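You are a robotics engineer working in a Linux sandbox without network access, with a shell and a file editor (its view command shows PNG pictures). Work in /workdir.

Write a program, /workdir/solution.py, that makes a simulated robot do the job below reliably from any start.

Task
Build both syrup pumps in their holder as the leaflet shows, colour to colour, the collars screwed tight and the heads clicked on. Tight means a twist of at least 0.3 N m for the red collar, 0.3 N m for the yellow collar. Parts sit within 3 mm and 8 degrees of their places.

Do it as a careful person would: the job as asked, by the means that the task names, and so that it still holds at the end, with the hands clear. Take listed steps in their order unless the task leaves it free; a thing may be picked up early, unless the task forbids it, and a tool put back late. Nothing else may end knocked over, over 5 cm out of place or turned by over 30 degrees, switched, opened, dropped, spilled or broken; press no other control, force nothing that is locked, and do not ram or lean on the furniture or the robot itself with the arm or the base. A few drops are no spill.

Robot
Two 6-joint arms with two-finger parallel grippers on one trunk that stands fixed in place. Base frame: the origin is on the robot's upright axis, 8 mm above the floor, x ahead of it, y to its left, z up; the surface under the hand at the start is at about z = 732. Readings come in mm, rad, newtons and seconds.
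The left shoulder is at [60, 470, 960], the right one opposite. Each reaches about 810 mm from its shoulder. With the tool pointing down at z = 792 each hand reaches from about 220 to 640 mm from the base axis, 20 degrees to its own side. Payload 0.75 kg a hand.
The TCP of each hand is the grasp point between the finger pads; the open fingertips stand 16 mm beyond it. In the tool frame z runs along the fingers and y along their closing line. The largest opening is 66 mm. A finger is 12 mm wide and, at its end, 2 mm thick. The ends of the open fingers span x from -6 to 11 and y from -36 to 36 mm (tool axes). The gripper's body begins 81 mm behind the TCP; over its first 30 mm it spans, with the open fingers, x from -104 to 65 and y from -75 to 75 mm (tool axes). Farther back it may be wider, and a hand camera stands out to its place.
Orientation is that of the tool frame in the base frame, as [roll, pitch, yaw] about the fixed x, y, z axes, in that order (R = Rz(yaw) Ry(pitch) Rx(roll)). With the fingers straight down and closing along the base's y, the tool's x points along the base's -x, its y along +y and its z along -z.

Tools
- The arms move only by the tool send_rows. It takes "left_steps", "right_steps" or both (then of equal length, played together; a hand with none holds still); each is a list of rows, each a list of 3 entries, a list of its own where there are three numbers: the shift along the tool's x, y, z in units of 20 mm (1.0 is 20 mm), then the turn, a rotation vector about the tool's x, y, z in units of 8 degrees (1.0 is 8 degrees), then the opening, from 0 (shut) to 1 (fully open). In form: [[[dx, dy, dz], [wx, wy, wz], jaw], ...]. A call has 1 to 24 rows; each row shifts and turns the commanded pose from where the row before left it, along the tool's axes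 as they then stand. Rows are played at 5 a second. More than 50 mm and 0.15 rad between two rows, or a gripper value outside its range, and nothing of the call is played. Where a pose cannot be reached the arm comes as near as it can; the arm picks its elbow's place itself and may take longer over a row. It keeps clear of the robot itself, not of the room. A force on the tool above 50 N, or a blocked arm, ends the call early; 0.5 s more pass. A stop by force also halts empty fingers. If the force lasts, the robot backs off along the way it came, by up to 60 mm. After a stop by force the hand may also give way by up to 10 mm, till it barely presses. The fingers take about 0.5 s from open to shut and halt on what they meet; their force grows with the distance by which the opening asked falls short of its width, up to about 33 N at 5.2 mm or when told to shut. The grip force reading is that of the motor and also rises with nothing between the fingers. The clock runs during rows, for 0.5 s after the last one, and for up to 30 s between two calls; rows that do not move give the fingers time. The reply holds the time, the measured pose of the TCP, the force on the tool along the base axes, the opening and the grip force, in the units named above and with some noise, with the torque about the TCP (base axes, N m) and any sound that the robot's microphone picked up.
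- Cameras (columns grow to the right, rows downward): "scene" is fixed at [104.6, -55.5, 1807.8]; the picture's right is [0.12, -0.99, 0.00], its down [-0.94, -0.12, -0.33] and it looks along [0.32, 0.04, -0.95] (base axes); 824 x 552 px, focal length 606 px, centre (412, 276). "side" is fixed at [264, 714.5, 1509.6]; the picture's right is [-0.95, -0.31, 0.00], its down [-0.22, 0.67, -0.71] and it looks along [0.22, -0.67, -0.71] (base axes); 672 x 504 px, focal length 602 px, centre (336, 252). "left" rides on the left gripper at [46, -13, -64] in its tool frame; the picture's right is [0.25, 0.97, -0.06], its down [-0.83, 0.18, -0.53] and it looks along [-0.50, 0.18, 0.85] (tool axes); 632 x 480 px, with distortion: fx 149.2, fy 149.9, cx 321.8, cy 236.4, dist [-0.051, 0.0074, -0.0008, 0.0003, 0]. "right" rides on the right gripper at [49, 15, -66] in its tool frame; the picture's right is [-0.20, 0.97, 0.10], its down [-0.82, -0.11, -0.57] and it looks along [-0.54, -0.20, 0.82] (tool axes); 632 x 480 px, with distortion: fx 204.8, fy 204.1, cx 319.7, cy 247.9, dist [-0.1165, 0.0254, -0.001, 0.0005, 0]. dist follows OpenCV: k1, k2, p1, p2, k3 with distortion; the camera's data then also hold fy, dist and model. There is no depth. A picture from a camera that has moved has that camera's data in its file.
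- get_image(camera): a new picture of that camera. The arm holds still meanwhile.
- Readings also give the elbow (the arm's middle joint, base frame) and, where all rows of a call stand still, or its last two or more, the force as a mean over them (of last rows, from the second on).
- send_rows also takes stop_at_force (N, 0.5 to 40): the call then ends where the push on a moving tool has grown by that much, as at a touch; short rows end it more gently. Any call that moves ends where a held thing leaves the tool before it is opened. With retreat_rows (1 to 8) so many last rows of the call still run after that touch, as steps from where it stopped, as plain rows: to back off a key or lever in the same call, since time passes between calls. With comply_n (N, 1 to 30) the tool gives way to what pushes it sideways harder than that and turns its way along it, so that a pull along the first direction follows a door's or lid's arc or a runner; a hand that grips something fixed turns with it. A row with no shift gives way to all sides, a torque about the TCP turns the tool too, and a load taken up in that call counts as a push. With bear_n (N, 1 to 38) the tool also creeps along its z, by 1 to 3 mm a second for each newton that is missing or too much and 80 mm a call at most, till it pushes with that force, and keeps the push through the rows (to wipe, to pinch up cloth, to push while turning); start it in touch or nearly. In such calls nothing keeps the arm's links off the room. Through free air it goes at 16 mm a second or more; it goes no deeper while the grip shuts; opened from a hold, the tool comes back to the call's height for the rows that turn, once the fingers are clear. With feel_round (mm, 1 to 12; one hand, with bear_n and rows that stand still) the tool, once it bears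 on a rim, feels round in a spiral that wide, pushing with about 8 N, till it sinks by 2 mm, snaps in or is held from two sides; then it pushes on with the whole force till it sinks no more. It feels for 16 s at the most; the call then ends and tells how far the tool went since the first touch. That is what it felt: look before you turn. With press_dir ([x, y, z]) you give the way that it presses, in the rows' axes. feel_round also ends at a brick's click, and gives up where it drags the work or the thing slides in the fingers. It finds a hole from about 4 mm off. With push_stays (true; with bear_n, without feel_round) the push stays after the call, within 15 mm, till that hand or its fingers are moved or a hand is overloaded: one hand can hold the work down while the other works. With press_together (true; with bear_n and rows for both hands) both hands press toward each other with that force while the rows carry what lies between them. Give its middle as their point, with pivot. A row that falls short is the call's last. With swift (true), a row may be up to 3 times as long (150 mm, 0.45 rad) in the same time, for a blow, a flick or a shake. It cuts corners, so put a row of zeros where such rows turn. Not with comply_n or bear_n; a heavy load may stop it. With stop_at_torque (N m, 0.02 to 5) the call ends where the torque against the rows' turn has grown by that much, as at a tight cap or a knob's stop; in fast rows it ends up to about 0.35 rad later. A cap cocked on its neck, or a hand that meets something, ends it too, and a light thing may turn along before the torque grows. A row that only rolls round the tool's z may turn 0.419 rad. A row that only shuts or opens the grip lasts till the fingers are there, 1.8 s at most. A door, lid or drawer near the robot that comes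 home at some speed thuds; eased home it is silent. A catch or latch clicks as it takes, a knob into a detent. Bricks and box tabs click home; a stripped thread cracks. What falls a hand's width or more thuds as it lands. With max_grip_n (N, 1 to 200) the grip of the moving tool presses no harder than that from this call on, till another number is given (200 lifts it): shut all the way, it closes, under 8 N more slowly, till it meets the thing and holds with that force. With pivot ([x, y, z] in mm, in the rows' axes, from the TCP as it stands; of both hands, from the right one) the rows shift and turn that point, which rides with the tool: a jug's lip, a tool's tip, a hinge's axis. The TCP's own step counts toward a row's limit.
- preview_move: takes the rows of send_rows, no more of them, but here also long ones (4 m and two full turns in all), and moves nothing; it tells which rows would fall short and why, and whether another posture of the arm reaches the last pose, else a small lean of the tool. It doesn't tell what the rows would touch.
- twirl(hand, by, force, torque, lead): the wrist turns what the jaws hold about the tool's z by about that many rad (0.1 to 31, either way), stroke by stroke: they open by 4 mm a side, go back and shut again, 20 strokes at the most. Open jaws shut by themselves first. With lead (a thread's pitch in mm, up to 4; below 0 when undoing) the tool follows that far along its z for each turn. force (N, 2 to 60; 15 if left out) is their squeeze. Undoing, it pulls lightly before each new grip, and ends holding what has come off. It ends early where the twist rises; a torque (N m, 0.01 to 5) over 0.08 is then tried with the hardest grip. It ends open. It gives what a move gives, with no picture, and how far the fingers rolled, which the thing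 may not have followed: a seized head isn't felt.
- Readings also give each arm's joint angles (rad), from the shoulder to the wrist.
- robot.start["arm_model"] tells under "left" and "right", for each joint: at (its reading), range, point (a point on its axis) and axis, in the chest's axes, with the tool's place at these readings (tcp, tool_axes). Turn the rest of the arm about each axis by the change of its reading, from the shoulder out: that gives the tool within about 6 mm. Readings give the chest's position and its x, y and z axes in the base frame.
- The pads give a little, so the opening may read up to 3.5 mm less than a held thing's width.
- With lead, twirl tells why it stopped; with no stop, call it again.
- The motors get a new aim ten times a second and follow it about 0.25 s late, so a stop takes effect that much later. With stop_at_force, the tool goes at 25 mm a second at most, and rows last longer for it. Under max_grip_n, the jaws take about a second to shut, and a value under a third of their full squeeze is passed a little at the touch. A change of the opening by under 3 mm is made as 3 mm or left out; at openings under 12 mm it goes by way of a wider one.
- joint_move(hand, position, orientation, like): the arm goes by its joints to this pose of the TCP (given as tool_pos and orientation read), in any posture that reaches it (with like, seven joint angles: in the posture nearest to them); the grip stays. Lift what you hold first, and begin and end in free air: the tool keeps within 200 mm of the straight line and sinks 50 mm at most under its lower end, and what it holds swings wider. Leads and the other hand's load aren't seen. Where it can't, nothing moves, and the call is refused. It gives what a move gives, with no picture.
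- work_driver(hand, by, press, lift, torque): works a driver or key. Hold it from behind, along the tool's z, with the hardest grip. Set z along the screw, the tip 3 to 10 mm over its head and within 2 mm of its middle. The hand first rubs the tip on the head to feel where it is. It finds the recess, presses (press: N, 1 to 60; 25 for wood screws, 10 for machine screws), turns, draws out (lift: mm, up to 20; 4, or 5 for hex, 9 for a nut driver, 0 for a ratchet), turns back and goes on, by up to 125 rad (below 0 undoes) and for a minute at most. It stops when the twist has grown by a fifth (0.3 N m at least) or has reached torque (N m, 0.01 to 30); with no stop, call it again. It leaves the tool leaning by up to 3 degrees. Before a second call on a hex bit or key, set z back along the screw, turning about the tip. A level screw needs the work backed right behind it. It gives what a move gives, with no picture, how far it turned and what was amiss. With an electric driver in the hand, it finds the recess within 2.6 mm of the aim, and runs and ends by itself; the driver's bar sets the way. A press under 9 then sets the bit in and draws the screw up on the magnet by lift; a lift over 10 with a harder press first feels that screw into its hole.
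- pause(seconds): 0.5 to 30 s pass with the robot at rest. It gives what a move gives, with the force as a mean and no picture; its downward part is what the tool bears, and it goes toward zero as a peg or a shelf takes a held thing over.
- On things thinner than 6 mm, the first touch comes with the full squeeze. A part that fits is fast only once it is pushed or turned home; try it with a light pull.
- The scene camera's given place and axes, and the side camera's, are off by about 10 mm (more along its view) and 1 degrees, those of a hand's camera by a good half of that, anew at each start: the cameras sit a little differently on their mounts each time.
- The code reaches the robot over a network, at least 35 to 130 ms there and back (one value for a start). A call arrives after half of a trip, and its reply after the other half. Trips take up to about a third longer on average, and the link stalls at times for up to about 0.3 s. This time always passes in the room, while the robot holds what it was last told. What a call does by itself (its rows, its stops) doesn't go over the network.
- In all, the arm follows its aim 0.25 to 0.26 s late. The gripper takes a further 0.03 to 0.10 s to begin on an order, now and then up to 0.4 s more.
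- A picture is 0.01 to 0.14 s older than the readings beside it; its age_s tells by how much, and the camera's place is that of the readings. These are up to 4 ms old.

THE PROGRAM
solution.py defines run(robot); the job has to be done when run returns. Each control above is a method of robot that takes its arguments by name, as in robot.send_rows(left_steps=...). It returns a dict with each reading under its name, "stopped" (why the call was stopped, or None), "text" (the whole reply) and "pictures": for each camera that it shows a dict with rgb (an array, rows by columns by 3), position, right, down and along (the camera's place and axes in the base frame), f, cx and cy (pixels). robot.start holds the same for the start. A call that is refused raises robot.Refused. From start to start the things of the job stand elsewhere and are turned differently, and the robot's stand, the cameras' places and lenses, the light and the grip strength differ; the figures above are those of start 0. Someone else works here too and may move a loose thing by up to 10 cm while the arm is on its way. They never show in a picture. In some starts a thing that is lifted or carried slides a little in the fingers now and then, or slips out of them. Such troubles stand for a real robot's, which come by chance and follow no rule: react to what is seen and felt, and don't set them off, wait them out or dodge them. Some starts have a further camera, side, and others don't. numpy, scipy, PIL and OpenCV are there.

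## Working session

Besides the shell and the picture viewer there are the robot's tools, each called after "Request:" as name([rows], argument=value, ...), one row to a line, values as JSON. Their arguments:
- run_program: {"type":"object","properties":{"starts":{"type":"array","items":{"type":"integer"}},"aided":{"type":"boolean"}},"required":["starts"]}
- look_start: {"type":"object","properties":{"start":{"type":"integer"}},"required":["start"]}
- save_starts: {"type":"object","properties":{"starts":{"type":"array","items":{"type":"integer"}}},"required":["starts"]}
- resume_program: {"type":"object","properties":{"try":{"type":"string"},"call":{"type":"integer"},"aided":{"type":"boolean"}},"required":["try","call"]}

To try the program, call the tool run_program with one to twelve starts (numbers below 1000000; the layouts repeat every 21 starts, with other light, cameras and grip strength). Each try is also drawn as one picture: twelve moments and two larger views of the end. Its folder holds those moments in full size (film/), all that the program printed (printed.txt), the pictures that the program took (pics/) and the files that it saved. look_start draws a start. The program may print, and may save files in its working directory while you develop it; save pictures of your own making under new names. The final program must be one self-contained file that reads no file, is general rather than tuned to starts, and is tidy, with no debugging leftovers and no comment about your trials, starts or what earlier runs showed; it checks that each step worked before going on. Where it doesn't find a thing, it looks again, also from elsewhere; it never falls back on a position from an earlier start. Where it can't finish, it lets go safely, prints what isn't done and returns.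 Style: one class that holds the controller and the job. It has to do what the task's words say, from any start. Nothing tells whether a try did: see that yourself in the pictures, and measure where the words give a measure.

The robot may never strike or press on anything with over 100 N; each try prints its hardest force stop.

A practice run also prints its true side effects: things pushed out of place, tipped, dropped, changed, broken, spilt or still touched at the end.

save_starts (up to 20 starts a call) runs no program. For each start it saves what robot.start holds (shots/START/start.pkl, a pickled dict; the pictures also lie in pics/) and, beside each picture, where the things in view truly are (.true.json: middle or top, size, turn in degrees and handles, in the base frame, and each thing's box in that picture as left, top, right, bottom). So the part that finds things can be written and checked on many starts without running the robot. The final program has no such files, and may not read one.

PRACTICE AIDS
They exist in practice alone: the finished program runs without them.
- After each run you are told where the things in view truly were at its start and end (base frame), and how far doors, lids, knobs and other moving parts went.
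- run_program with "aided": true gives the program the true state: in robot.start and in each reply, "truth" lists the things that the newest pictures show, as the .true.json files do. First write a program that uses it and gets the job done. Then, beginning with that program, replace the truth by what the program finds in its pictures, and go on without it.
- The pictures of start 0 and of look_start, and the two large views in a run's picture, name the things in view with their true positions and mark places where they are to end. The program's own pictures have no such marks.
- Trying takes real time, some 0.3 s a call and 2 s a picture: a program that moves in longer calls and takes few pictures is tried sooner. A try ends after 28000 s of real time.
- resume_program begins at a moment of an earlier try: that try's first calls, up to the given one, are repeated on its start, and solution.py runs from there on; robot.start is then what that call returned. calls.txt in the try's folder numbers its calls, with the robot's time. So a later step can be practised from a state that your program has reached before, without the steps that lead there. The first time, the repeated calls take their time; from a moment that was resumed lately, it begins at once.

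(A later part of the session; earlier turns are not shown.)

Request:
run_program(starts=[42,43,44,45,46,47,48,49,50,51,53,54], aided=true)

```text
start 42: the program ran to its end; ended at 218 s after 237 calls; force stops 0; side effects: none; picture: runs/007_start42/film.png
truly, at the start (base frame, mm): strawberry bottle middle [446.0, 54.0, 782.0], turned 113.0 degrees; pump barrel middle [659.0, 68.0, 784.0], turned 47.0 degrees; valve ball middle [486.0, 160.0, 759.0], turned -78.0 degrees; pump spring middle [620.0, 426.0, 748.0], turned 113.0 degrees; pump plunger middle [516.0, 41.0, 764.0], turned 22.0 degrees; mango bottle middle [405.0, -358.0, 782.0], turned -138.0 degrees; pump barrel middle [462.0, -70.0, 784.0], turned -32.0 degrees; valve ball middle [596.0, -268.0, 759.0], turned -88.0 degrees; pump spring middle [619.0, -149.0, 748.0], turned 10.0 degrees; pump plunger middle [395.0, -467.0, 760.0], turned 13.0 degrees; red collar middle [639.0, -48.0, 747.0], turned -132.0 degrees; red pump head middle [347.0, -28.0, 744.0], turned 29.0 degrees; yellow collar middle [405.0, -144.0, 747.0], turned -14.0 degrees; yellow pump head middle [594.0, 312.0, 744.0], turned 87.0 degrees; drying rack middle [467.0, 247.0, 750.0], turned -78.0 degrees; drying rack middle [600.0, -357.0, 750.0], turned -88.0 degrees
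truly, at the end (base frame, mm): strawberry bottle middle [446.0, 54.0, 782.0], turned 113.0 degrees; pump barrel middle [659.0, 68.0, 784.0], turned 47.0 degrees; valve ball middle [486.0, 160.0, 759.0], turned -78.0 degrees; pump spring middle [620.0, 426.0, 748.0], turned 113.0 degrees; pump plunger middle [516.0, 41.0, 764.0], turned 22.0 degrees; mango bottle middle [405.0, -358.0, 782.0], turned -138.0 degrees; pump barrel middle [462.0, -70.0, 784.0], turned -32.0 degrees; valve ball middle [596.0, -268.0, 759.0], turned -88.0 degrees; pump spring middle [619.0, -149.0, 748.0], turned 10.0 degrees; pump plunger middle [395.0, -467.0, 760.0], turned 13.0 degrees; red collar middle [639.0, -48.0, 747.0], turned -132.0 degrees; red pump head middle [347.0, -28.0, 744.0], turned 29.0 degrees; yellow collar middle [405.0, -144.0, 747.0], turned -14.0 degrees; yellow pump head middle [594.0, 312.0, 744.0], turned 87.0 degrees

start 43: the program ran to its end; ended at 224 s after 237 calls; force stops 0; side effects: none; picture: runs/007_start43/film.png
truly, at the start (base frame, mm): strawberry bottle middle [451.0, 210.0, 795.0], turned 5.0 degrees; pump barrel middle [500.0, 324.0, 797.0], turned 1.0 degrees; valve ball middle [570.0, 154.0, 772.0], turned -116.0 degrees; pump spring middle [533.0, 413.0, 761.0], turned -178.0 degrees; pump plunger middle [415.0, 128.0, 773.0], turned 13.0 degrees; mango bottle middle [377.0, -530.0, 795.0], turned 2.0 degrees; pump barrel middle [612.0, -251.0, 797.0], turned -127.0 degrees; valve ball middle [490.0, -215.0, 772.0], turned -90.0 degrees; pump spring middle [632.0, 40.0, 761.0], turned 122.0 degrees; pump plunger middle [348.0, -346.0, 773.0], turned 149.0 degrees; red collar middle [658.0, 145.0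, 760.0], turned 152.0 degrees; red pump head middle [315.0, -102.0, 757.0], turned 60.0 degrees; yellow collar middle [735.0, -407.0, 760.0], turned -1.0 degrees; yellow pump head middle [405.0, -69.0, 757.0], turned -154.0 degrees; drying rack middle [490.0, -306.0, 763.0], turned -90.0 degrees; drying rack middle [611.0, 235.0, 763.0], turned -116.0 degrees
truly, at the end (base frame, mm): strawberry bottle middle [451.0, 210.0, 795.0], turned 5.0 degrees; pump barrel middle [500.0, 324.0, 797.0], turned 1.0 degrees; valve ball middle [570.0, 154.0, 772.0], turned -116.0 degrees; pump spring middle [533.0, 413.0, 761.0], turned -178.0 degrees; pump plunger middle [415.0, 128.0, 773.0], turned 13.0 degrees; mango bottle middle [377.0, -530.0, 795.0], turned 2.0 degrees; pump barrel middle [612.0, -251.0, 797.0], turned -127.0 degrees; valve ball middle [490.0, -215.0, 772.0], turned -90.0 degrees; pump spring middle [632.0, 40.0, 761.0], turned 122.0 degrees; pump plunger middle [348.0, -346.0, 773.0], turned 149.0 degrees; red collar middle [658.0, 145.0, 760.0], turned 152.0 degrees; red pump head middle [315.0, -102.0, 757.0], turned 60.0 degrees; yellow collar middle [735.0, -407.0, 760.0], turned -1.0 degrees; yellow pump head middle [405.0, -69.0, 757.0], turned -154.0 degrees

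start 44: the program ran to its end; ended at 224 s after 237 calls; force stops 0; side effects: none; picture: runs/007_start44/film.png
truly, at the start (base frame, mm): strawberry bottle middle [628.0, 373.0, 779.0], turned -38.0 degrees; pump barrel middle [503.0, 412.0, 781.0], turned 11.0 degrees; valve ball middle [508.0, 133.0, 757.0], turned -78.0 degrees; pump spring middle [695.0, 183.0, 746.0], turned 70.0 degrees; pump plunger middle [348.0, 352.0, 758.0], turned -30.0 degrees; mango bottle middle [316.0, -261.0, 779.0], turned -70.0 degrees; pump barrel middle [572.0, -288.0, 791.0], turned 84.0 degrees; valve ball middle [609.0, -232.0, 757.0], turned -113.0 degrees; pump spring middle [578.0, -146.0, 746.0], turned 29.0 degrees; pump plunger middle [631.0, -150.0, 758.0], turned -130.0 degrees; red collar middle [287.0, 203.0, 745.0], turned -140.0 degrees; red pump head middle [580.0, -28.0, 742.0], turned 150.0 degrees; yellow collar middle [374.0, 17.0, 745.0], turned 37.0 degrees; yellow pump head middle [444.0, -164.0, 742.0], turned 50.0 degrees; drying rack middle [490.0, 217.0, 748.0], turned -78.0 degrees; drying rack middle [576.0, -311.0, 748.0], turned -113.0 degrees
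truly, at the end (base frame, mm): strawberry bottle middle [628.0, 373.0, 779.0], turned -38.0 degrees; pump barrel middle [503.0, 412.0, 781.0], turned 11.0 degrees; valve ball middle [508.0, 133.0, 757.0], turned -78.0 degrees; pump spring middle [695.0, 183.0, 746.0], turned 70.0 degrees; pump plunger middle [348.0, 352.0, 758.0], turned -30.0 degrees; mango bottle middle [316.0, -261.0, 779.0], turned -70.0 degrees; pump barrel middle [572.0, -288.0, 791.0], turned 84.0 degrees; valve ball middle [609.0, -232.0, 757.0], turned -113.0 degrees; pump spring middle [578.0, -146.0, 746.0], turned 29.0 degrees; pump plunger middle [631.0, -150.0, 758.0], turned -130.0 degrees; red collar middle [287.0, 203.0, 745.0], turned -140.0 degrees; red pump head middle [580.0, -28.0, 742.0], turned 150.0 degrees; yellow collar middle [374.0, 17.0, 745.0], turned 37.0 degrees; yellow pump head middle [444.0, -164.0, 742.0], turned 50.0 degrees

start 45: the program ran to its end; ended at 77 s after 57 calls; force stops 0; side effects: none; picture: runs/007_start45/film.png
truly, at the start (base frame, mm): strawberry bottle middle [358.0, 122.0, 799.0], turned -21.0 degrees; pump barrel middle [563.0, 433.0, 801.0], turned -19.0 degrees; valve ball middle [593.0, 138.0, 776.0], turned -96.0 degrees; pump spring middle [413.0, 209.0, 765.0], turned -98.0 degrees; pump plunger middle [500.0, 359.0, 777.0], turned -28.0 degrees; mango bottle middle [488.0, -220.0, 799.0], turned 54.0 degrees; pump barrel middle [494.0, -303.0, 801.0], turned 129.0 degrees; valve ball middle [609.0, -175.0, 776.0], turned -73.0 degrees; pump spring middle [409.0, -249.0, 765.0], turned 19.0 degrees; pump plunger middle [682.0, -344.0, 787.0], turned 1.0 degrees; red collar middle [609.0, -19.0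, 764.0], turned 32.0 degrees; red pump head middle [367.0, 5.0, 761.0], turned -123.0 degrees; yellow collar middle [415.0, -411.0, 764.0], turned 68.0 degrees; yellow pump head middle [460.0, 302.0, 761.0], turned 38.0 degrees; drying rack middle [603.0, 226.0, 767.0], turned -96.0 degrees; drying rack middle [634.0, -260.0, 767.0], turned -73.0 degrees
truly, at the end (base frame, mm): strawberry bottle middle [358.0, 122.0, 799.0], turned -21.0 degrees; pump barrel middle [563.0, 433.0, 801.0], turned -19.0 degrees; valve ball middle [593.0, 138.0, 776.0], turned -96.0 degrees; pump spring middle [413.0, 209.0, 765.0], turned -98.0 degrees; pump plunger middle [500.0, 359.0, 777.0], turned -28.0 degrees; mango bottle middle [488.0, -220.0, 799.0], turned 54.0 degrees; pump barrel middle [494.0, -303.0, 801.0], turned 129.0 degrees; valve ball middle [609.0, -175.0, 776.0], turned -73.0 degrees; pump spring middle [409.0, -249.0, 765.0], turned 19.0 degrees; pump plunger middle [682.0, -344.0, 787.0], turned 1.0 degrees; red collar middle [609.0, -19.0, 764.0], turned 32.0 degrees; red pump head middle [367.0, 5.0, 761.0], turned -123.0 degrees; yellow collar middle [415.0, -411.0, 764.0], turned 68.0 degrees; yellow pump head middle [460.0, 302.0, 761.0], turned 38.0 degrees

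start 46: the program ran to its end; ended at 75 s after 57 calls; force stops 0; side effects: none; picture: runs/007_start46/film.png
truly, at the start (base frame, mm): strawberry bottle middle [310.0, 298.0, 779.0], turned 16.0 degrees; pump barrel middle [390.0, 170.0, 781.0], turned -108.0 degrees; valve ball middle [457.0, 285.0, 758.0], turned -83.0 degrees; pump spring middle [575.0, 332.0, 748.0], turned 48.0 degrees; pump plunger middle [438.0, 307.0, 769.0], turned 14.0 degrees; mango bottle middle [353.0, -298.0, 779.0], turned -103.0 degrees; pump barrel middle [679.0, -257.0, 781.0], turned 79.0 degrees; valve ball middle [515.0, -136.0, 758.0], turned -74.0 degrees; pump spring middle [657.0, -158.0, 748.0], turned -37.0 degrees; pump plunger middle [557.0, 102.0, 759.0], turned -114.0 degrees; red collar middle [414.0, -99.0, 747.0], turned 7.0 degrees; red pump head middle [318.0, 18.0, 745.0], turned -179.0 degrees; yellow collar middle [620.0, -105.0, 747.0], turned -94.0 degrees; yellow pump head middle [327.0, 430.0, 745.0], turned 33.0 degrees; drying rack middle [538.0, -214.0, 750.0], turned -74.0 degrees; drying rack middle [447.0, 365.0, 750.0], turned -83.0 degrees
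truly, at the end (base frame, mm): strawberry bottle middle [310.0, 298.0, 779.0], turned 16.0 degrees; pump barrel middle [390.0, 170.0, 781.0], turned -108.0 degrees; valve ball middle [457.0, 285.0, 758.0], turned -83.0 degrees; pump spring middle [575.0, 332.0, 748.0], turned 48.0 degrees; pump plunger middle [438.0, 307.0, 769.0], turned 14.0 degrees; mango bottle middle [353.0, -298.0, 779.0], turned -103.0 degrees; pump barrel middle [679.0, -257.0, 781.0], turned 79.0 degrees; valve ball middle [515.0, -136.0, 758.0], turned -74.0 degrees; pump spring middle [657.0, -158.0, 748.0], turned -37.0 degrees; pump plunger middle [557.0, 102.0, 759.0], turned -114.0 degrees; red collar middle [414.0, -99.0, 747.0], turned 7.0 degrees; red pump head middle [318.0, 18.0, 745.0], turned -179.0 degrees; yellow collar middle [620.0, -105.0, 747.0], turned -94.0 degrees; yellow pump head middle [327.0, 430.0, 745.0], turned 33.0 degrees; drying rack middle [447.0, 365.0, 750.0], turned -83.0 degrees

start 47: the program ran to its end; ended at 76 s after 57 calls; force stops 0; side effects: none; picture: runs/007_start47/film.png
truly, at the start (base frame, mm): strawberry bottle middle [389.0, 389.0, 782.0], turned 128.0 degrees; pump barrel middle [727.0, 142.0, 784.0], turned 68.0 degrees; valve ball middle [729.0, 255.0, 760.0], turned -83.0 degrees; pump spring middle [565.0, 469.0, 749.0], turned 34.0 degrees; pump plunger middle [607.0, 460.0, 760.0], turned 144.0 degrees; mango bottle middle [524.0, -207.0, 782.0], turned -4.0 degrees; pump barrel middle [651.0, -77.0, 784.0], turned -3.0 degrees; valve ball middle [712.0, -169.0, 760.0], turned -108.0 degrees; pump spring middle [540.0, -422.0, 749.0], turned -109.0 degrees; pump plunger middle [437.0, 95.0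, 760.0], turned -142.0 degrees; red collar middle [376.0, -23.0, 748.0], turned 113.0 degrees; red pump head middle [474.0, 216.0, 745.0], turned 144.0 degrees; yellow collar middle [305.0, -330.0, 748.0], turned 11.0 degrees; yellow pump head middle [451.0, -87.0, 745.0], turned -153.0 degrees
truly, at the end (base frame, mm): strawberry bottle middle [389.0, 389.0, 782.0], turned 128.0 degrees; pump barrel middle [727.0, 142.0, 784.0], turned 68.0 degrees; valve ball middle [729.0, 255.0, 760.0], turned -83.0 degrees; pump spring middle [565.0, 469.0, 749.0], turned 34.0 degrees; pump plunger middle [607.0, 460.0, 760.0], turned 144.0 degrees; mango bottle middle [524.0, -207.0, 782.0], turned -4.0 degrees; pump barrel middle [651.0, -77.0, 784.0], turned -3.0 degrees; valve ball middle [712.0, -169.0, 760.0], turned -108.0 degrees; pump spring middle [540.0, -422.0, 749.0], turned -109.0 degrees; pump plunger middle [437.0, 95.0, 760.0], turned -142.0 degrees; red collar middle [376.0, -23.0, 748.0], turned 113.0 degrees; red pump head middle [474.0, 216.0, 745.0], turned 144.0 degrees; yellow collar middle [305.0, -330.0, 748.0], turned 11.0 degrees; yellow pump head middle [451.0, -87.0, 745.0], turned -153.0 degrees

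start 48: the program ran to its end; ended at 75 s after 57 calls; force stops 0; side effects: none; picture: runs/007_start48/film.png
truly, at the start (base frame, mm): strawberry bottle middle [373.0, 405.0, 778.0], turned 115.0 degrees; pump barrel middle [563.0, 201.0, 780.0], turned -81.0 degrees; valve ball middle [454.0, 229.0, 757.0], turned -98.0 degrees; pump spring middle [510.0, 184.0, 748.0], turned -105.0 degrees; pump plunger middle [285.0, 71.0, 758.0], turned -78.0 degrees; mango bottle middle [421.0, -404.0, 778.0], turned -47.0 degrees; pump barrel middle [348.0, -125.0, 780.0], turned 107.0 degrees; valve ball middle [613.0, -89.0, 757.0], turned -98.0 degrees; pump spring middle [496.0, -86.0, 742.0], turned -160.0 degrees; pump plunger middle [472.0, -274.0, 758.0], turned 142.0 degrees; red collar middle [416.0, -30.0, 747.0], turned -176.0 degrees; red pump head middle [236.0, 118.0, 744.0], turned 123.0 degrees; yellow collar middle [344.0, 27.0, 747.0], turned -54.0 degrees; yellow pump head middle [602.0, 14.0, 744.0], turned 22.0 degrees; drying rack middle [465.0, 308.0, 750.0], turned -98.0 degrees
truly, at the end (base frame, mm): strawberry bottle middle [373.0, 405.0, 778.0], turned 115.0 degrees; pump barrel middle [563.0, 201.0, 780.0], turned -81.0 degrees; valve ball middle [454.0, 229.0, 757.0], turned -98.0 degrees; pump spring middle [510.0, 184.0, 748.0], turned -105.0 degrees; pump plunger middle [285.0, 71.0, 758.0], turned -78.0 degrees; mango bottle middle [421.0, -404.0, 778.0], turned -47.0 degrees; pump barrel middle [348.0, -125.0, 780.0], turned 107.0 degrees; valve ball middle [613.0, -89.0, 757.0], turned -98.0 degrees; pump spring middle [496.0, -86.0, 742.0], turned -160.0 degrees; pump plunger middle [472.0,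 -274.0, 758.0], turned 142.0 degrees; red collar middle [416.0, -30.0, 747.0], turned -176.0 degrees; red pump head middle [236.0, 118.0, 744.0], turned 123.0 degrees; yellow collar middle [344.0, 27.0, 747.0], turned -54.0 degrees; yellow pump head middle [602.0, 14.0, 744.0], turned 22.0 degrees; drying rack middle [465.0, 308.0, 750.0], turned -98.0 degrees

start 49: the program ran to its end; ended at 77 s after 57 calls; force stops 0; side effects: none; picture: runs/007_start49/film.png
truly, at the start (base frame, mm): strawberry bottle middle [324.0, 260.0, 784.0], turned -90.0 degrees; pump barrel middle [663.0, 456.0, 786.0], turned 86.0 degrees; valve ball middle [509.0, 282.0, 764.0], turned -67.0 degrees; pump spring middle [576.0, 131.0, 754.0], turned -10.0 degrees; pump plunger middle [288.0, 502.0, 764.0], turned 24.0 degrees; mango bottle middle [453.0, -130.0, 784.0], turned 47.0 degrees; pump barrel middle [372.0, 86.0, 786.0], turned -161.0 degrees; pump spring middle [563.0, -304.0, 754.0], turned -175.0 degrees; pump plunger middle [482.0, 32.0, 768.0], turned 99.0 degrees; red collar middle [361.0, 365.0, 753.0], turned -70.0 degrees; red pump head middle [363.0, 187.0, 750.0], turned 0.0 degrees; yellow collar middle [362.0, -317.0, 753.0], turned -115.0 degrees; yellow pump head middle [329.0, 13.0, 750.0], turned 116.0 degrees; drying rack middle [477.0, 356.0, 756.0], turned -67.0 degrees
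truly, at the end (base frame, mm): strawberry bottle middle [324.0, 260.0, 784.0], turned -90.0 degrees; pump barrel middle [663.0, 456.0, 786.0], turned 86.0 degrees; valve ball middle [509.0, 282.0, 764.0], turned -67.0 degrees; pump spring middle [576.0, 131.0, 754.0], turned -10.0 degrees; pump plunger middle [288.0, 502.0, 764.0], turned 24.0 degrees; mango bottle middle [453.0, -130.0, 784.0], turned 47.0 degrees; pump barrel middle [372.0, 86.0, 786.0], turned -161.0 degrees; pump spring middle [563.0, -304.0, 754.0], turned -175.0 degrees; pump plunger middle [482.0, 32.0, 768.0], turned 99.0 degrees; red collar middle [361.0, 365.0, 753.0], turned -70.0 degrees; red pump head middle [363.0, 187.0, 750.0], turned 0.0 degrees; yellow collar middle [362.0, -317.0, 753.0], turned -115.0 degrees; yellow pump head middle [329.0, 13.0, 750.0], turned 116.0 degrees; drying rack middle [477.0, 356.0, 756.0], turned -67.0 degrees

start 50: the program ran to its end; ended at 76 s after 57 calls; force stops 0; side effects: none; picture: runs/007_start50/film.png
truly, at the start (base frame, mm): strawberry bottle middle [377.0, 185.0, 791.0], turned -7.0 degrees; pump barrel middle [297.0, 293.0, 793.0], turned -108.0 degrees; pump spring middle [632.0, 371.0, 760.0], turned -2.0 degrees; pump plunger middle [624.0, 155.0, 770.0], turned 174.0 degrees; mango bottle middle [630.0, -176.0, 801.0], turned 55.0 degrees; pump barrel middle [542.0, -428.0, 793.0], turned 79.0 degrees; valve ball middle [602.0, -106.0, 770.0], turned -45.0 degrees; pump spring middle [637.0, -14.0, 760.0], turned 143.0 degrees; pump plunger middle [499.0, -232.0, 770.0], turned 2.0 degrees; red collar middle [493.0, 473.0, 759.0], turned 84.0 degrees; red pump head middle [331.0, -363.0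, 756.0], turned 178.0 degrees; yellow collar middle [454.0, -125.0, 759.0], turned -130.0 degrees; yellow pump head middle [771.0, 396.0, 756.0], turned 4.0 degrees; drying rack middle [533.0, 292.0, 762.0], turned -69.0 degrees; drying rack middle [661.0, -164.0, 762.0], turned -45.0 degrees
truly, at the end (base frame, mm): strawberry bottle middle [377.0, 185.0, 791.0], turned -7.0 degrees; pump barrel middle [297.0, 293.0, 793.0], turned -108.0 degrees; valve ball middle [563.0, 215.0, 770.0], turned -69.0 degrees; pump spring middle [632.0, 371.0, 760.0], turned -2.0 degrees; pump plunger middle [624.0, 155.0, 770.0], turned 174.0 degrees; mango bottle middle [630.0, -176.0, 801.0], turned 55.0 degrees; pump barrel middle [542.0, -428.0, 793.0], turned 79.0 degrees; valve ball middle [602.0, -106.0, 770.0], turned -45.0 degrees; pump spring middle [637.0, -14.0, 760.0], turned 143.0 degrees; pump plunger middle [499.0, -232.0, 770.0], turned 2.0 degrees; red collar middle [493.0, 473.0, 759.0], turned 84.0 degrees; red pump head middle [331.0, -363.0, 756.0], turned 178.0 degrees; yellow collar middle [454.0, -125.0, 759.0], turned -130.0 degrees; yellow pump head middle [771.0, 396.0, 756.0], turned 4.0 degrees

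start 51: the program ran to its end; ended at 76 s after 57 calls; force stops 0; side effects: none; picture: runs/007_start51/film.png
truly, at the start (base frame, mm): strawberry bottle middle [711.0, 362.0, 787.0], turned -136.0 degrees; pump barrel middle [409.0, 524.0, 789.0], turned 93.0 degrees; valve ball middle [529.0, 283.0, 766.0], turned -94.0 degrees; pump spring middle [651.0, 361.0, 757.0], turned -175.0 degrees; pump plunger middle [512.0, 121.0, 771.0], turned -119.0 degrees; mango bottle middle [299.0, -186.0, 787.0], turned 3.0 degrees; pump barrel middle [465.0, -42.0, 789.0], turned 176.0 degrees; valve ball middle [537.0, -128.0, 766.0], turned -116.0 degrees; pump spring middle [549.0, -353.0, 757.0], turned 39.0 degrees; pump plunger middle [672.0, -312.0, 767.0], turned -107.0 degrees; red collar middle [400.0, 123.0, 756.0], turned 170.0 degrees; red pump head middle [635.0, 409.0, 753.0], turned 159.0 degrees; yellow collar middle [369.0, 46.0, 756.0], turned 146.0 degrees; yellow pump head middle [342.0, -300.0, 753.0], turned 6.0 degrees; drying rack middle [535.0, 364.0, 759.0], turned -94.0 degrees; drying rack middle [502.0, -201.0, 759.0], turned -116.0 degrees
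truly, at the end (base frame, mm): strawberry bottle middle [711.0, 362.0, 787.0], turned -136.0 degrees; pump barrel middle [409.0, 524.0, 789.0], turned 93.0 degrees; pump spring middle [651.0, 361.0, 757.0], turned -175.0 degrees; pump plunger middle [512.0, 121.0, 771.0], turned -119.0 degrees; mango bottle middle [299.0, -186.0, 787.0], turned 3.0 degrees; pump barrel middle [465.0, -42.0, 789.0], turned 176.0 degrees; valve ball middle [537.0, -128.0, 766.0], turned -116.0 degrees; pump spring middle [549.0, -353.0, 757.0], turned 39.0 degrees; pump plunger middle [672.0, -312.0, 767.0], turned -107.0 degrees; red collar middle [400.0, 123.0, 756.0], turned 170.0 degrees; red pump head middle [635.0, 409.0, 753.0], turned 159.0 degrees; yellow collar middle [369.0, 46.0, 756.0], turned 146.0 degrees; yellow pump head middle [342.0, -300.0, 753.0], turned 6.0 degrees

start 53: the program ran to its end; ended at 74 s after 57 calls; force stops 0; side effects: none; picture: runs/007_start53/film.png
truly, at the start (base frame, mm): strawberry bottle middle [423.0, 358.0, 782.0], turned -36.0 degrees; pump barrel middle [362.0, 490.0, 784.0], turned 44.0 degrees; valve ball middle [519.0, 459.0, 761.0], turned -108.0 degrees; pump spring middle [588.0, 119.0, 751.0], turned -109.0 degrees; pump plunger middle [588.0, 390.0, 762.0], turned 169.0 degrees; mango bottle middle [417.0, 140.0, 782.0], turned -115.0 degrees; pump barrel middle [436.0, 200.0, 784.0], turned 82.0 degrees; valve ball middle [524.0, -15.0, 761.0], turned -80.0 degrees; pump spring middle [508.0, 65.0, 751.0], turned 149.0 degrees; pump plunger middle [374.0, -122.0, 762.0], turned 38.0 degrees; red collar middle [626.0, -11.0, 750.0], turned -133.0 degrees; red pump head middle [312.0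, 287.0, 747.0], turned 44.0 degrees; yellow collar middle [406.0, -188.0, 750.0], turned 132.0 degrees; yellow pump head middle [398.0, 262.0, 747.0], turned 20.0 degrees; drying rack middle [537.0, -98.0, 753.0], turned -80.0 degrees
truly, at the end (base frame, mm): strawberry bottle middle [423.0, 358.0, 782.0], turned -36.0 degrees; pump barrel middle [362.0, 490.0, 784.0], turned 44.0 degrees; valve ball middle [519.0, 459.0, 761.0], turned -108.0 degrees; pump spring middle [588.0, 119.0, 751.0], turned -109.0 degrees; pump plunger middle [588.0, 390.0, 762.0], turned 169.0 degrees; mango bottle middle [417.0, 140.0, 782.0], turned -115.0 degrees; pump barrel middle [436.0, 200.0, 784.0], turned 82.0 degrees; valve ball middle [524.0, -15.0, 761.0], turned -80.0 degrees; pump spring middle [508.0, 65.0, 751.0], turned 149.0 degrees; pump plunger middle [374.0, -122.0, 762.0], turned 38.0 degrees; red collar middle [626.0, -11.0, 750.0], turned -133.0 degrees; red pump head middle [312.0, 287.0, 747.0], turned 44.0 degrees; yellow collar middle [406.0, -188.0, 750.0], turned 132.0 degrees; yellow pump head middle [398.0, 262.0, 747.0], turned 20.0 degrees; drying rack middle [546.0, 538.0, 753.0], turned -108.0 degrees

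start 54: the program ran to its end; ended at 75 s after 57 calls; force stops 0; side effects: none; picture: runs/007_start54/film.png
truly, at the start (base frame, mm): strawberry bottle middle [379.0, 85.0, 776.0], turned -31.0 degrees; pump barrel middle [271.0, 273.0, 778.0], turned -151.0 degrees; valve ball middle [498.0, 233.0, 756.0], turned -111.0 degrees; pump spring middle [666.0, 156.0, 746.0], turned 175.0 degrees; pump plunger middle [509.0, 488.0, 757.0], turned -39.0 degrees; mango bottle middle [358.0, -145.0, 776.0], turned -41.0 degrees; pump barrel middle [627.0, -83.0, 778.0], turned 148.0 degrees; valve ball middle [645.0, -163.0, 756.0], turned -88.0 degrees; pump spring middle [269.0, -223.0, 746.0], turned -54.0 degrees; pump plunger middle [453.0, -241.0, 757.0], turned -8.0 degrees; red collar middle [361.0, 232.0, 745.0], turned -13.0 degrees; red pump head middle [392.0, 346.0, 743.0], turned -143.0 degrees; yellow collar middle [525.0, -99.0, 745.0], turned -4.0 degrees; yellow pump head middle [516.0, -210.0, 743.0], turned -99.0 degrees; drying rack middle [648.0, -243.0, 748.0], turned -88.0 degrees; drying rack middle [528.0, 307.0, 748.0], turned -111.0 degrees
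truly, at the end (base frame, mm): strawberry bottle middle [379.0, 85.0, 776.0], turned -31.0 degrees; pump barrel middle [271.0, 273.0, 778.0], turned -151.0 degrees; valve ball middle [498.0, 233.0, 756.0], turned -111.0 degrees; pump spring middle [666.0, 156.0, 746.0], turned 175.0 degrees; pump plunger middle [509.0, 488.0, 757.0], turned -39.0 degrees; mango bottle middle [358.0, -145.0, 776.0], turned -41.0 degrees; pump barrel middle [627.0, -83.0, 778.0], turned 148.0 degrees; valve ball middle [645.0, -163.0, 756.0], turned -88.0 degrees; pump spring middle [269.0, -223.0, 746.0], turned -54.0 degrees; pump plunger middle [453.0, -241.0, 757.0], turned -8.0 degrees; red collar middle [361.0, 232.0, 745.0], turned -13.0 degrees; red pump head middle [392.0, 346.0, 743.0], turned -143.0 degrees; yellow collar middle [525.0, -99.0, 745.0], turned -4.0 degrees; yellow pump head middle [516.0, -210.0, 743.0], turned -99.0 degrees
```

```bash
cd /workdir; ls -la . dev tmp runs; cat dev/base0.py; cat solution.py
```

```text
.:
total 40
drwxr-xr-x  8 agent agent 4096 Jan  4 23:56 .
drwxr-xr-x 22 root  root  4096 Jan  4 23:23 ..
drwxr-xr-x  3 agent agent 4096 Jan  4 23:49 dev
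drwxr-xr-x  2 agent agent 4096 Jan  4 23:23 pics
drwxr-xr-x 20 agent agent 4096 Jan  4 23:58 runs
drwxr-xr-x 42 agent agent 4096 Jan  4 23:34 shots
-rw-r--r--  1 agent agent 1334 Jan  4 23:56 solution.py
drwxr-xr-x  3 agent agent 4096 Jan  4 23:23 start0
drwxr-xr-x  2 agent agent 4096 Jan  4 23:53 tmp

dev:
total 32
drwxr-xr-x 3 agent agent  4096 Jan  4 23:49 .
drwxr-xr-x 8 agent agent  4096 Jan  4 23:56 ..
drwxr-xr-x 2 agent agent  4096 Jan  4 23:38 __pycache__
-rw-r--r-- 1 agent agent  2742 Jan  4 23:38 base0.py
-rw-r--r-- 1 agent agent 13521 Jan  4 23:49 rend0.py

runs:
total 80
drwxr-xr-x 20 agent agent 4096 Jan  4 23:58 .
drwxr-xr-x  8 agent agent 4096 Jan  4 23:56 ..
drwxr-xr-x  3 agent agent 4096 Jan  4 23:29 002_start1
drwxr-xr-x  4 agent agent 4096 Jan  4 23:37 004_start1
drwxr-xr-x  4 agent agent 4096 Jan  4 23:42 005_start1
drwxr-xr-x  4 agent agent 4096 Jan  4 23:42 005_start10
drwxr-xr-x  4 agent agent 4096 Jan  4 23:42 005_start18
drwxr-xr-x  4 agent agent 4096 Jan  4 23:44 006_start0
drwxr-xr-x  4 agent agent 4096 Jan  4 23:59 007_start42
drwxr-xr-x  4 agent agent 4096 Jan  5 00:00 007_start43
drwxr-xr-x  4 agent agent 4096 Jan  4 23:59 007_start44
drwxr-xr-x  4 agent agent 4096 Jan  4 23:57 007_start45
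drwxr-xr-x  4 agent agent 4096 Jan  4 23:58 007_start46
drwxr-xr-x  4 agent agent 4096 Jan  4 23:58 007_start47
drwxr-xr-x  4 agent agent 4096 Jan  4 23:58 007_start48
drwxr-xr-x  4 agent agent 4096 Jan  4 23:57 007_start49
drwxr-xr-x  4 agent agent 4096 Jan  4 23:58 007_start50
drwxr-xr-x  4 agent agent 4096 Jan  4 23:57 007_start51
drwxr-xr-x  4 agent agent 4096 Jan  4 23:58 007_start53
drwxr-xr-x  4 agent agent 4096 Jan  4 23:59 007_start54

tmp:
total 413768
drwxr-xr-x 2 agent agent     4096 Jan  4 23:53 .
drwxr-xr-x 8 agent agent     4096 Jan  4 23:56 ..
-rw-r--r-- 1 agent agent     1733 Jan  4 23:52 D.pkl
-rw-r--r-- 1 agent agent   860583 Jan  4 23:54 a.png
-rw-r--r-- 1 agent agent  1135668 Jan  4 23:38 b.png
-rw-r--r-- 1 agent agent      362 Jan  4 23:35 common.py
-rw-r--r-- 1 agent agent 68042631 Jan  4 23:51 fit1.pkl
-rw-r--r-- 1 agent agent     2228 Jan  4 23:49 fit1.py
-rw-r--r-- 1 agent agent 68023609 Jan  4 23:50 fit10.pkl
-rw-r--r-- 1 agent agent 68048575 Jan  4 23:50 fit18.pkl
-rw-r--r-- 1 agent agent     3742 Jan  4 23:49 fit2.py
-rw-r--r-- 1 agent agent     4053 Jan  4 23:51 fit3.py
-rw-r--r-- 1 agent agent     2119 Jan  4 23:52 fit4.py
-rw-r--r-- 1 agent agent     1346 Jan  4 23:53 fit5.py
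-rw-r--r-- 1 agent agent     2264 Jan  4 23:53 fit6.py
-rw-r--r-- 1 agent agent 68046353 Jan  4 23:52 fitb1.pkl
-rw-r--r-- 1 agent agent 68027331 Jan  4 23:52 fitb10.pkl
-rw-r--r-- 1 agent agent 68052297 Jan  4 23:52 fitb18.pkl
-rw-r--r-- 1 agent agent   996005 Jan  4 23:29 leaf0.png
-rw-r--r-- 1 agent agent      668 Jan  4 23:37 mont.py
-rw-r--r-- 1 agent agent  2290197 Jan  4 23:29 sc0.png
-rw-r--r-- 1 agent agent  2547947 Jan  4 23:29 sc12.png
-rw-r--r-- 1 agent agent  2473091 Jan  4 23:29 sc16.png
-rw-r--r-- 1 agent agent  2463444 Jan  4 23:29 sc4.png
-rw-r--r-- 1 agent agent  2596695 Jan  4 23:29 sc8.png
-rw-r--r-- 1 agent agent      696 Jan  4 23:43 survey0.py
-rw-r--r-- 1 agent agent     1065 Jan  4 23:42 v.py
import numpy as np, pickle, time
from scipy.spatial.transform import Rotation as Rot
SH={'left':np.array([60,470,960.]),'right':np.array([60,-470,960.])}
SG={'left':-1,'right':1}
def rx(a): c,s=np.cos(a),np.sin(a); return np.array([[1,0,0],[0,c,-s],[0,s,c]])
def ry(a): c,s=np.cos(a),np.sin(a); return np.array([[c,0,s],[0,1,0],[-s,0,c]])
def rz(a): c,s=np.cos(a),np.sin(a); return np.array([[c,-s,0],[s,c,0],[0,0,1]])
DOWN=np.diag([-1.,1,-1]); C=ry(-np.pi/2)@DOWN
UP=np.hypot(59.55,300); A0=np.arctan2(59.55,300); FO=300.; TL=199.7
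def att(psi,th): return rz(psi)@ry(-th)@DOWN
def fk(h,q):
    s=SG[h]; R=rz(s*q[0])@ry(q[1]); p=SH[h]+R@[59.55,0,300]
    R=R@ry(q[2]-np.pi/2); p=p+R@[FO,0,0]
    R=R@rx(s*q[3])@ry(q[4])@rx(s*q[5]); p=p+R@[TL,0,0]
    return p,R@C
def ik(h,p,R):
    s=SG[h]; w=p-TL*R[:,2]-SH[h]; a=np.arctan2(w[1],w[0]); r=np.hypot(w[0],w[1]); d=np.linalg.norm(w)
    if d>UP+FO-0.5: return None
    el=np.arctan2(w[2],r); b=np.arccos((UP**2+d*d-FO**2)/(2*UP*d)); g=np.arccos((UP**2+FO**2-d*d)/(2*UP*FO))
    q1=np.pi/2-el-b-A0; q2=np.pi-g+A0
    M=(rz(a)@ry(q1+q2-np.pi/2)).T@R@C.T
    q4=np.arccos(np.clip(M[0,0],-1,1)); q3=np.arctan2(M[1,0],-M[2,0]); q5=np.arctan2(M[0,1],M[0,2])
    return np.array([s*a,q1,q2,s*q3,q4,s*q5])
class Bot:
    def __init__(s,robot):
        s.r=robot; s.last=robot.start; s.cmd={h:s.pose(h) for h in SH}; s.jaw={h:1. for h in SH}; s.log=[]
    def pose(s,h): return np.array(s.last[h+'_tool_pos']),Rot.from_euler('xyz',s.last[h+'_orientation']).as_matrix()
    def jm(s,h,p,R):
        s.last=s.r.joint_move(hand=h,position=list(map(float,p)),orientation=list(Rot.from_matrix(R).as_euler('xyz'))); s.cmd[h]=(np.array(p,float),R)
    def go(s,h,p,R,jaw=None,step=35,rstep=0.12,**kw):
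        p=np.array(p,float); p0,R0=s.cmd[h]
        if jaw is not None: s.jaw[h]=jaw
        w=Rot.from_matrix(R0.T@R).as_rotvec()
        n=int(max(1,np.ceil(np.linalg.norm(p-p0)/step),np.ceil(np.linalg.norm(w)/rstep)))
        rows=[]
        for i in range(n):
            Ri=R0@Rot.from_rotvec(w*i/n).as_matrix()
            rows.append([(Ri.T@(p-p0)/n/20).tolist(),(w/n/np.radians(8)).tolist(),s.jaw[h]])
        for k in range(0,n,24):
            s.last=s.r.send_rows(**{h+'_steps':rows[k:k+24]},**kw)
            if s.last['stopped']:
                print('STOP',s.last['stopped']); s.cmd[h]=s.pose(h); return s.last
        s.cmd[h]=(p,R); return s.last
    def pic(s,c,tag=''):
        g=s.r.get_image(camera=c); d=dict(g['pictures'][c]); d['cam']=c; d['tag']=tag; d['cmd']=dict(s.cmd)
        d['read']={k:v for k,v in s.last.items() if k not in('pictures','text','arm_model')}; d['truth']=g.get('truth')
        s.log.append(d); return d
    def save(s): pickle.dump(s.log,open('log.pkl','wb'))
import sys,os; sys.path.insert(0,'/workdir/dev')
from base0 import *
def run(robot):
    b=Bot(robot); rad=np.radians
    try:
        for h in SH: b.jm(h,[240,-530*SG[h],1060],DOWN)
        b.go(h,*b.cmd[h])
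        b.pic('scene'); b.pic('side')
        for h in SH:
            sy=-SG[h]
            for k,(x,y,z,ps,th,j) in enumerate([(400,400,1000,0,15,1),(480,480,970,70,0,.6),(500,300,970,10,30,1),(450,250,970,-90,0,.3),(440,100,970,-40,35,1),(400,60,960,-100,15,1),(400,250,980,-160,-25,1),(330,150,960,10,-5,1)]):
                b.go(h,[x,sy*y,z],att(sy*rad(ps),rad(th)),jaw=j); b.go(h,*b.cmd[h]); b.pic(h,'survey')
            if os.getcwd().endswith(('42','43','44')):
                F=[]; rng=np.random.default_rng(1)
                for p,R in (([470,sy*60,950],att(-sy*.7,.45)),([330,sy*330,930],att(-sy*.3,.1))):
                    b.go(h,p,R); q0=ik(h,np.array(p,float),R)
                    for a in list(range(0,36,4))+list(range(36,-36,-4))+list(range(-36,0,4))+[30,0,-30,0,20,-20,25,-25]:
                        q=q0+a*1e-3*np.array([.5,1,-1,.5,.7,.5]); b.go(h,*fk(h,q)); F.append((q,ik(h,*b.pose(h)),b.last[h+'_joint angles'],b.last[h+'_contact_force'],b.last[h+'_wrist_torque']))
                pickle.dump(F,open(f'fric_{h}.pkl','wb'))
            b.go(h,[240,-530*SG[h],1060],DOWN)
    finally: b.save()
```

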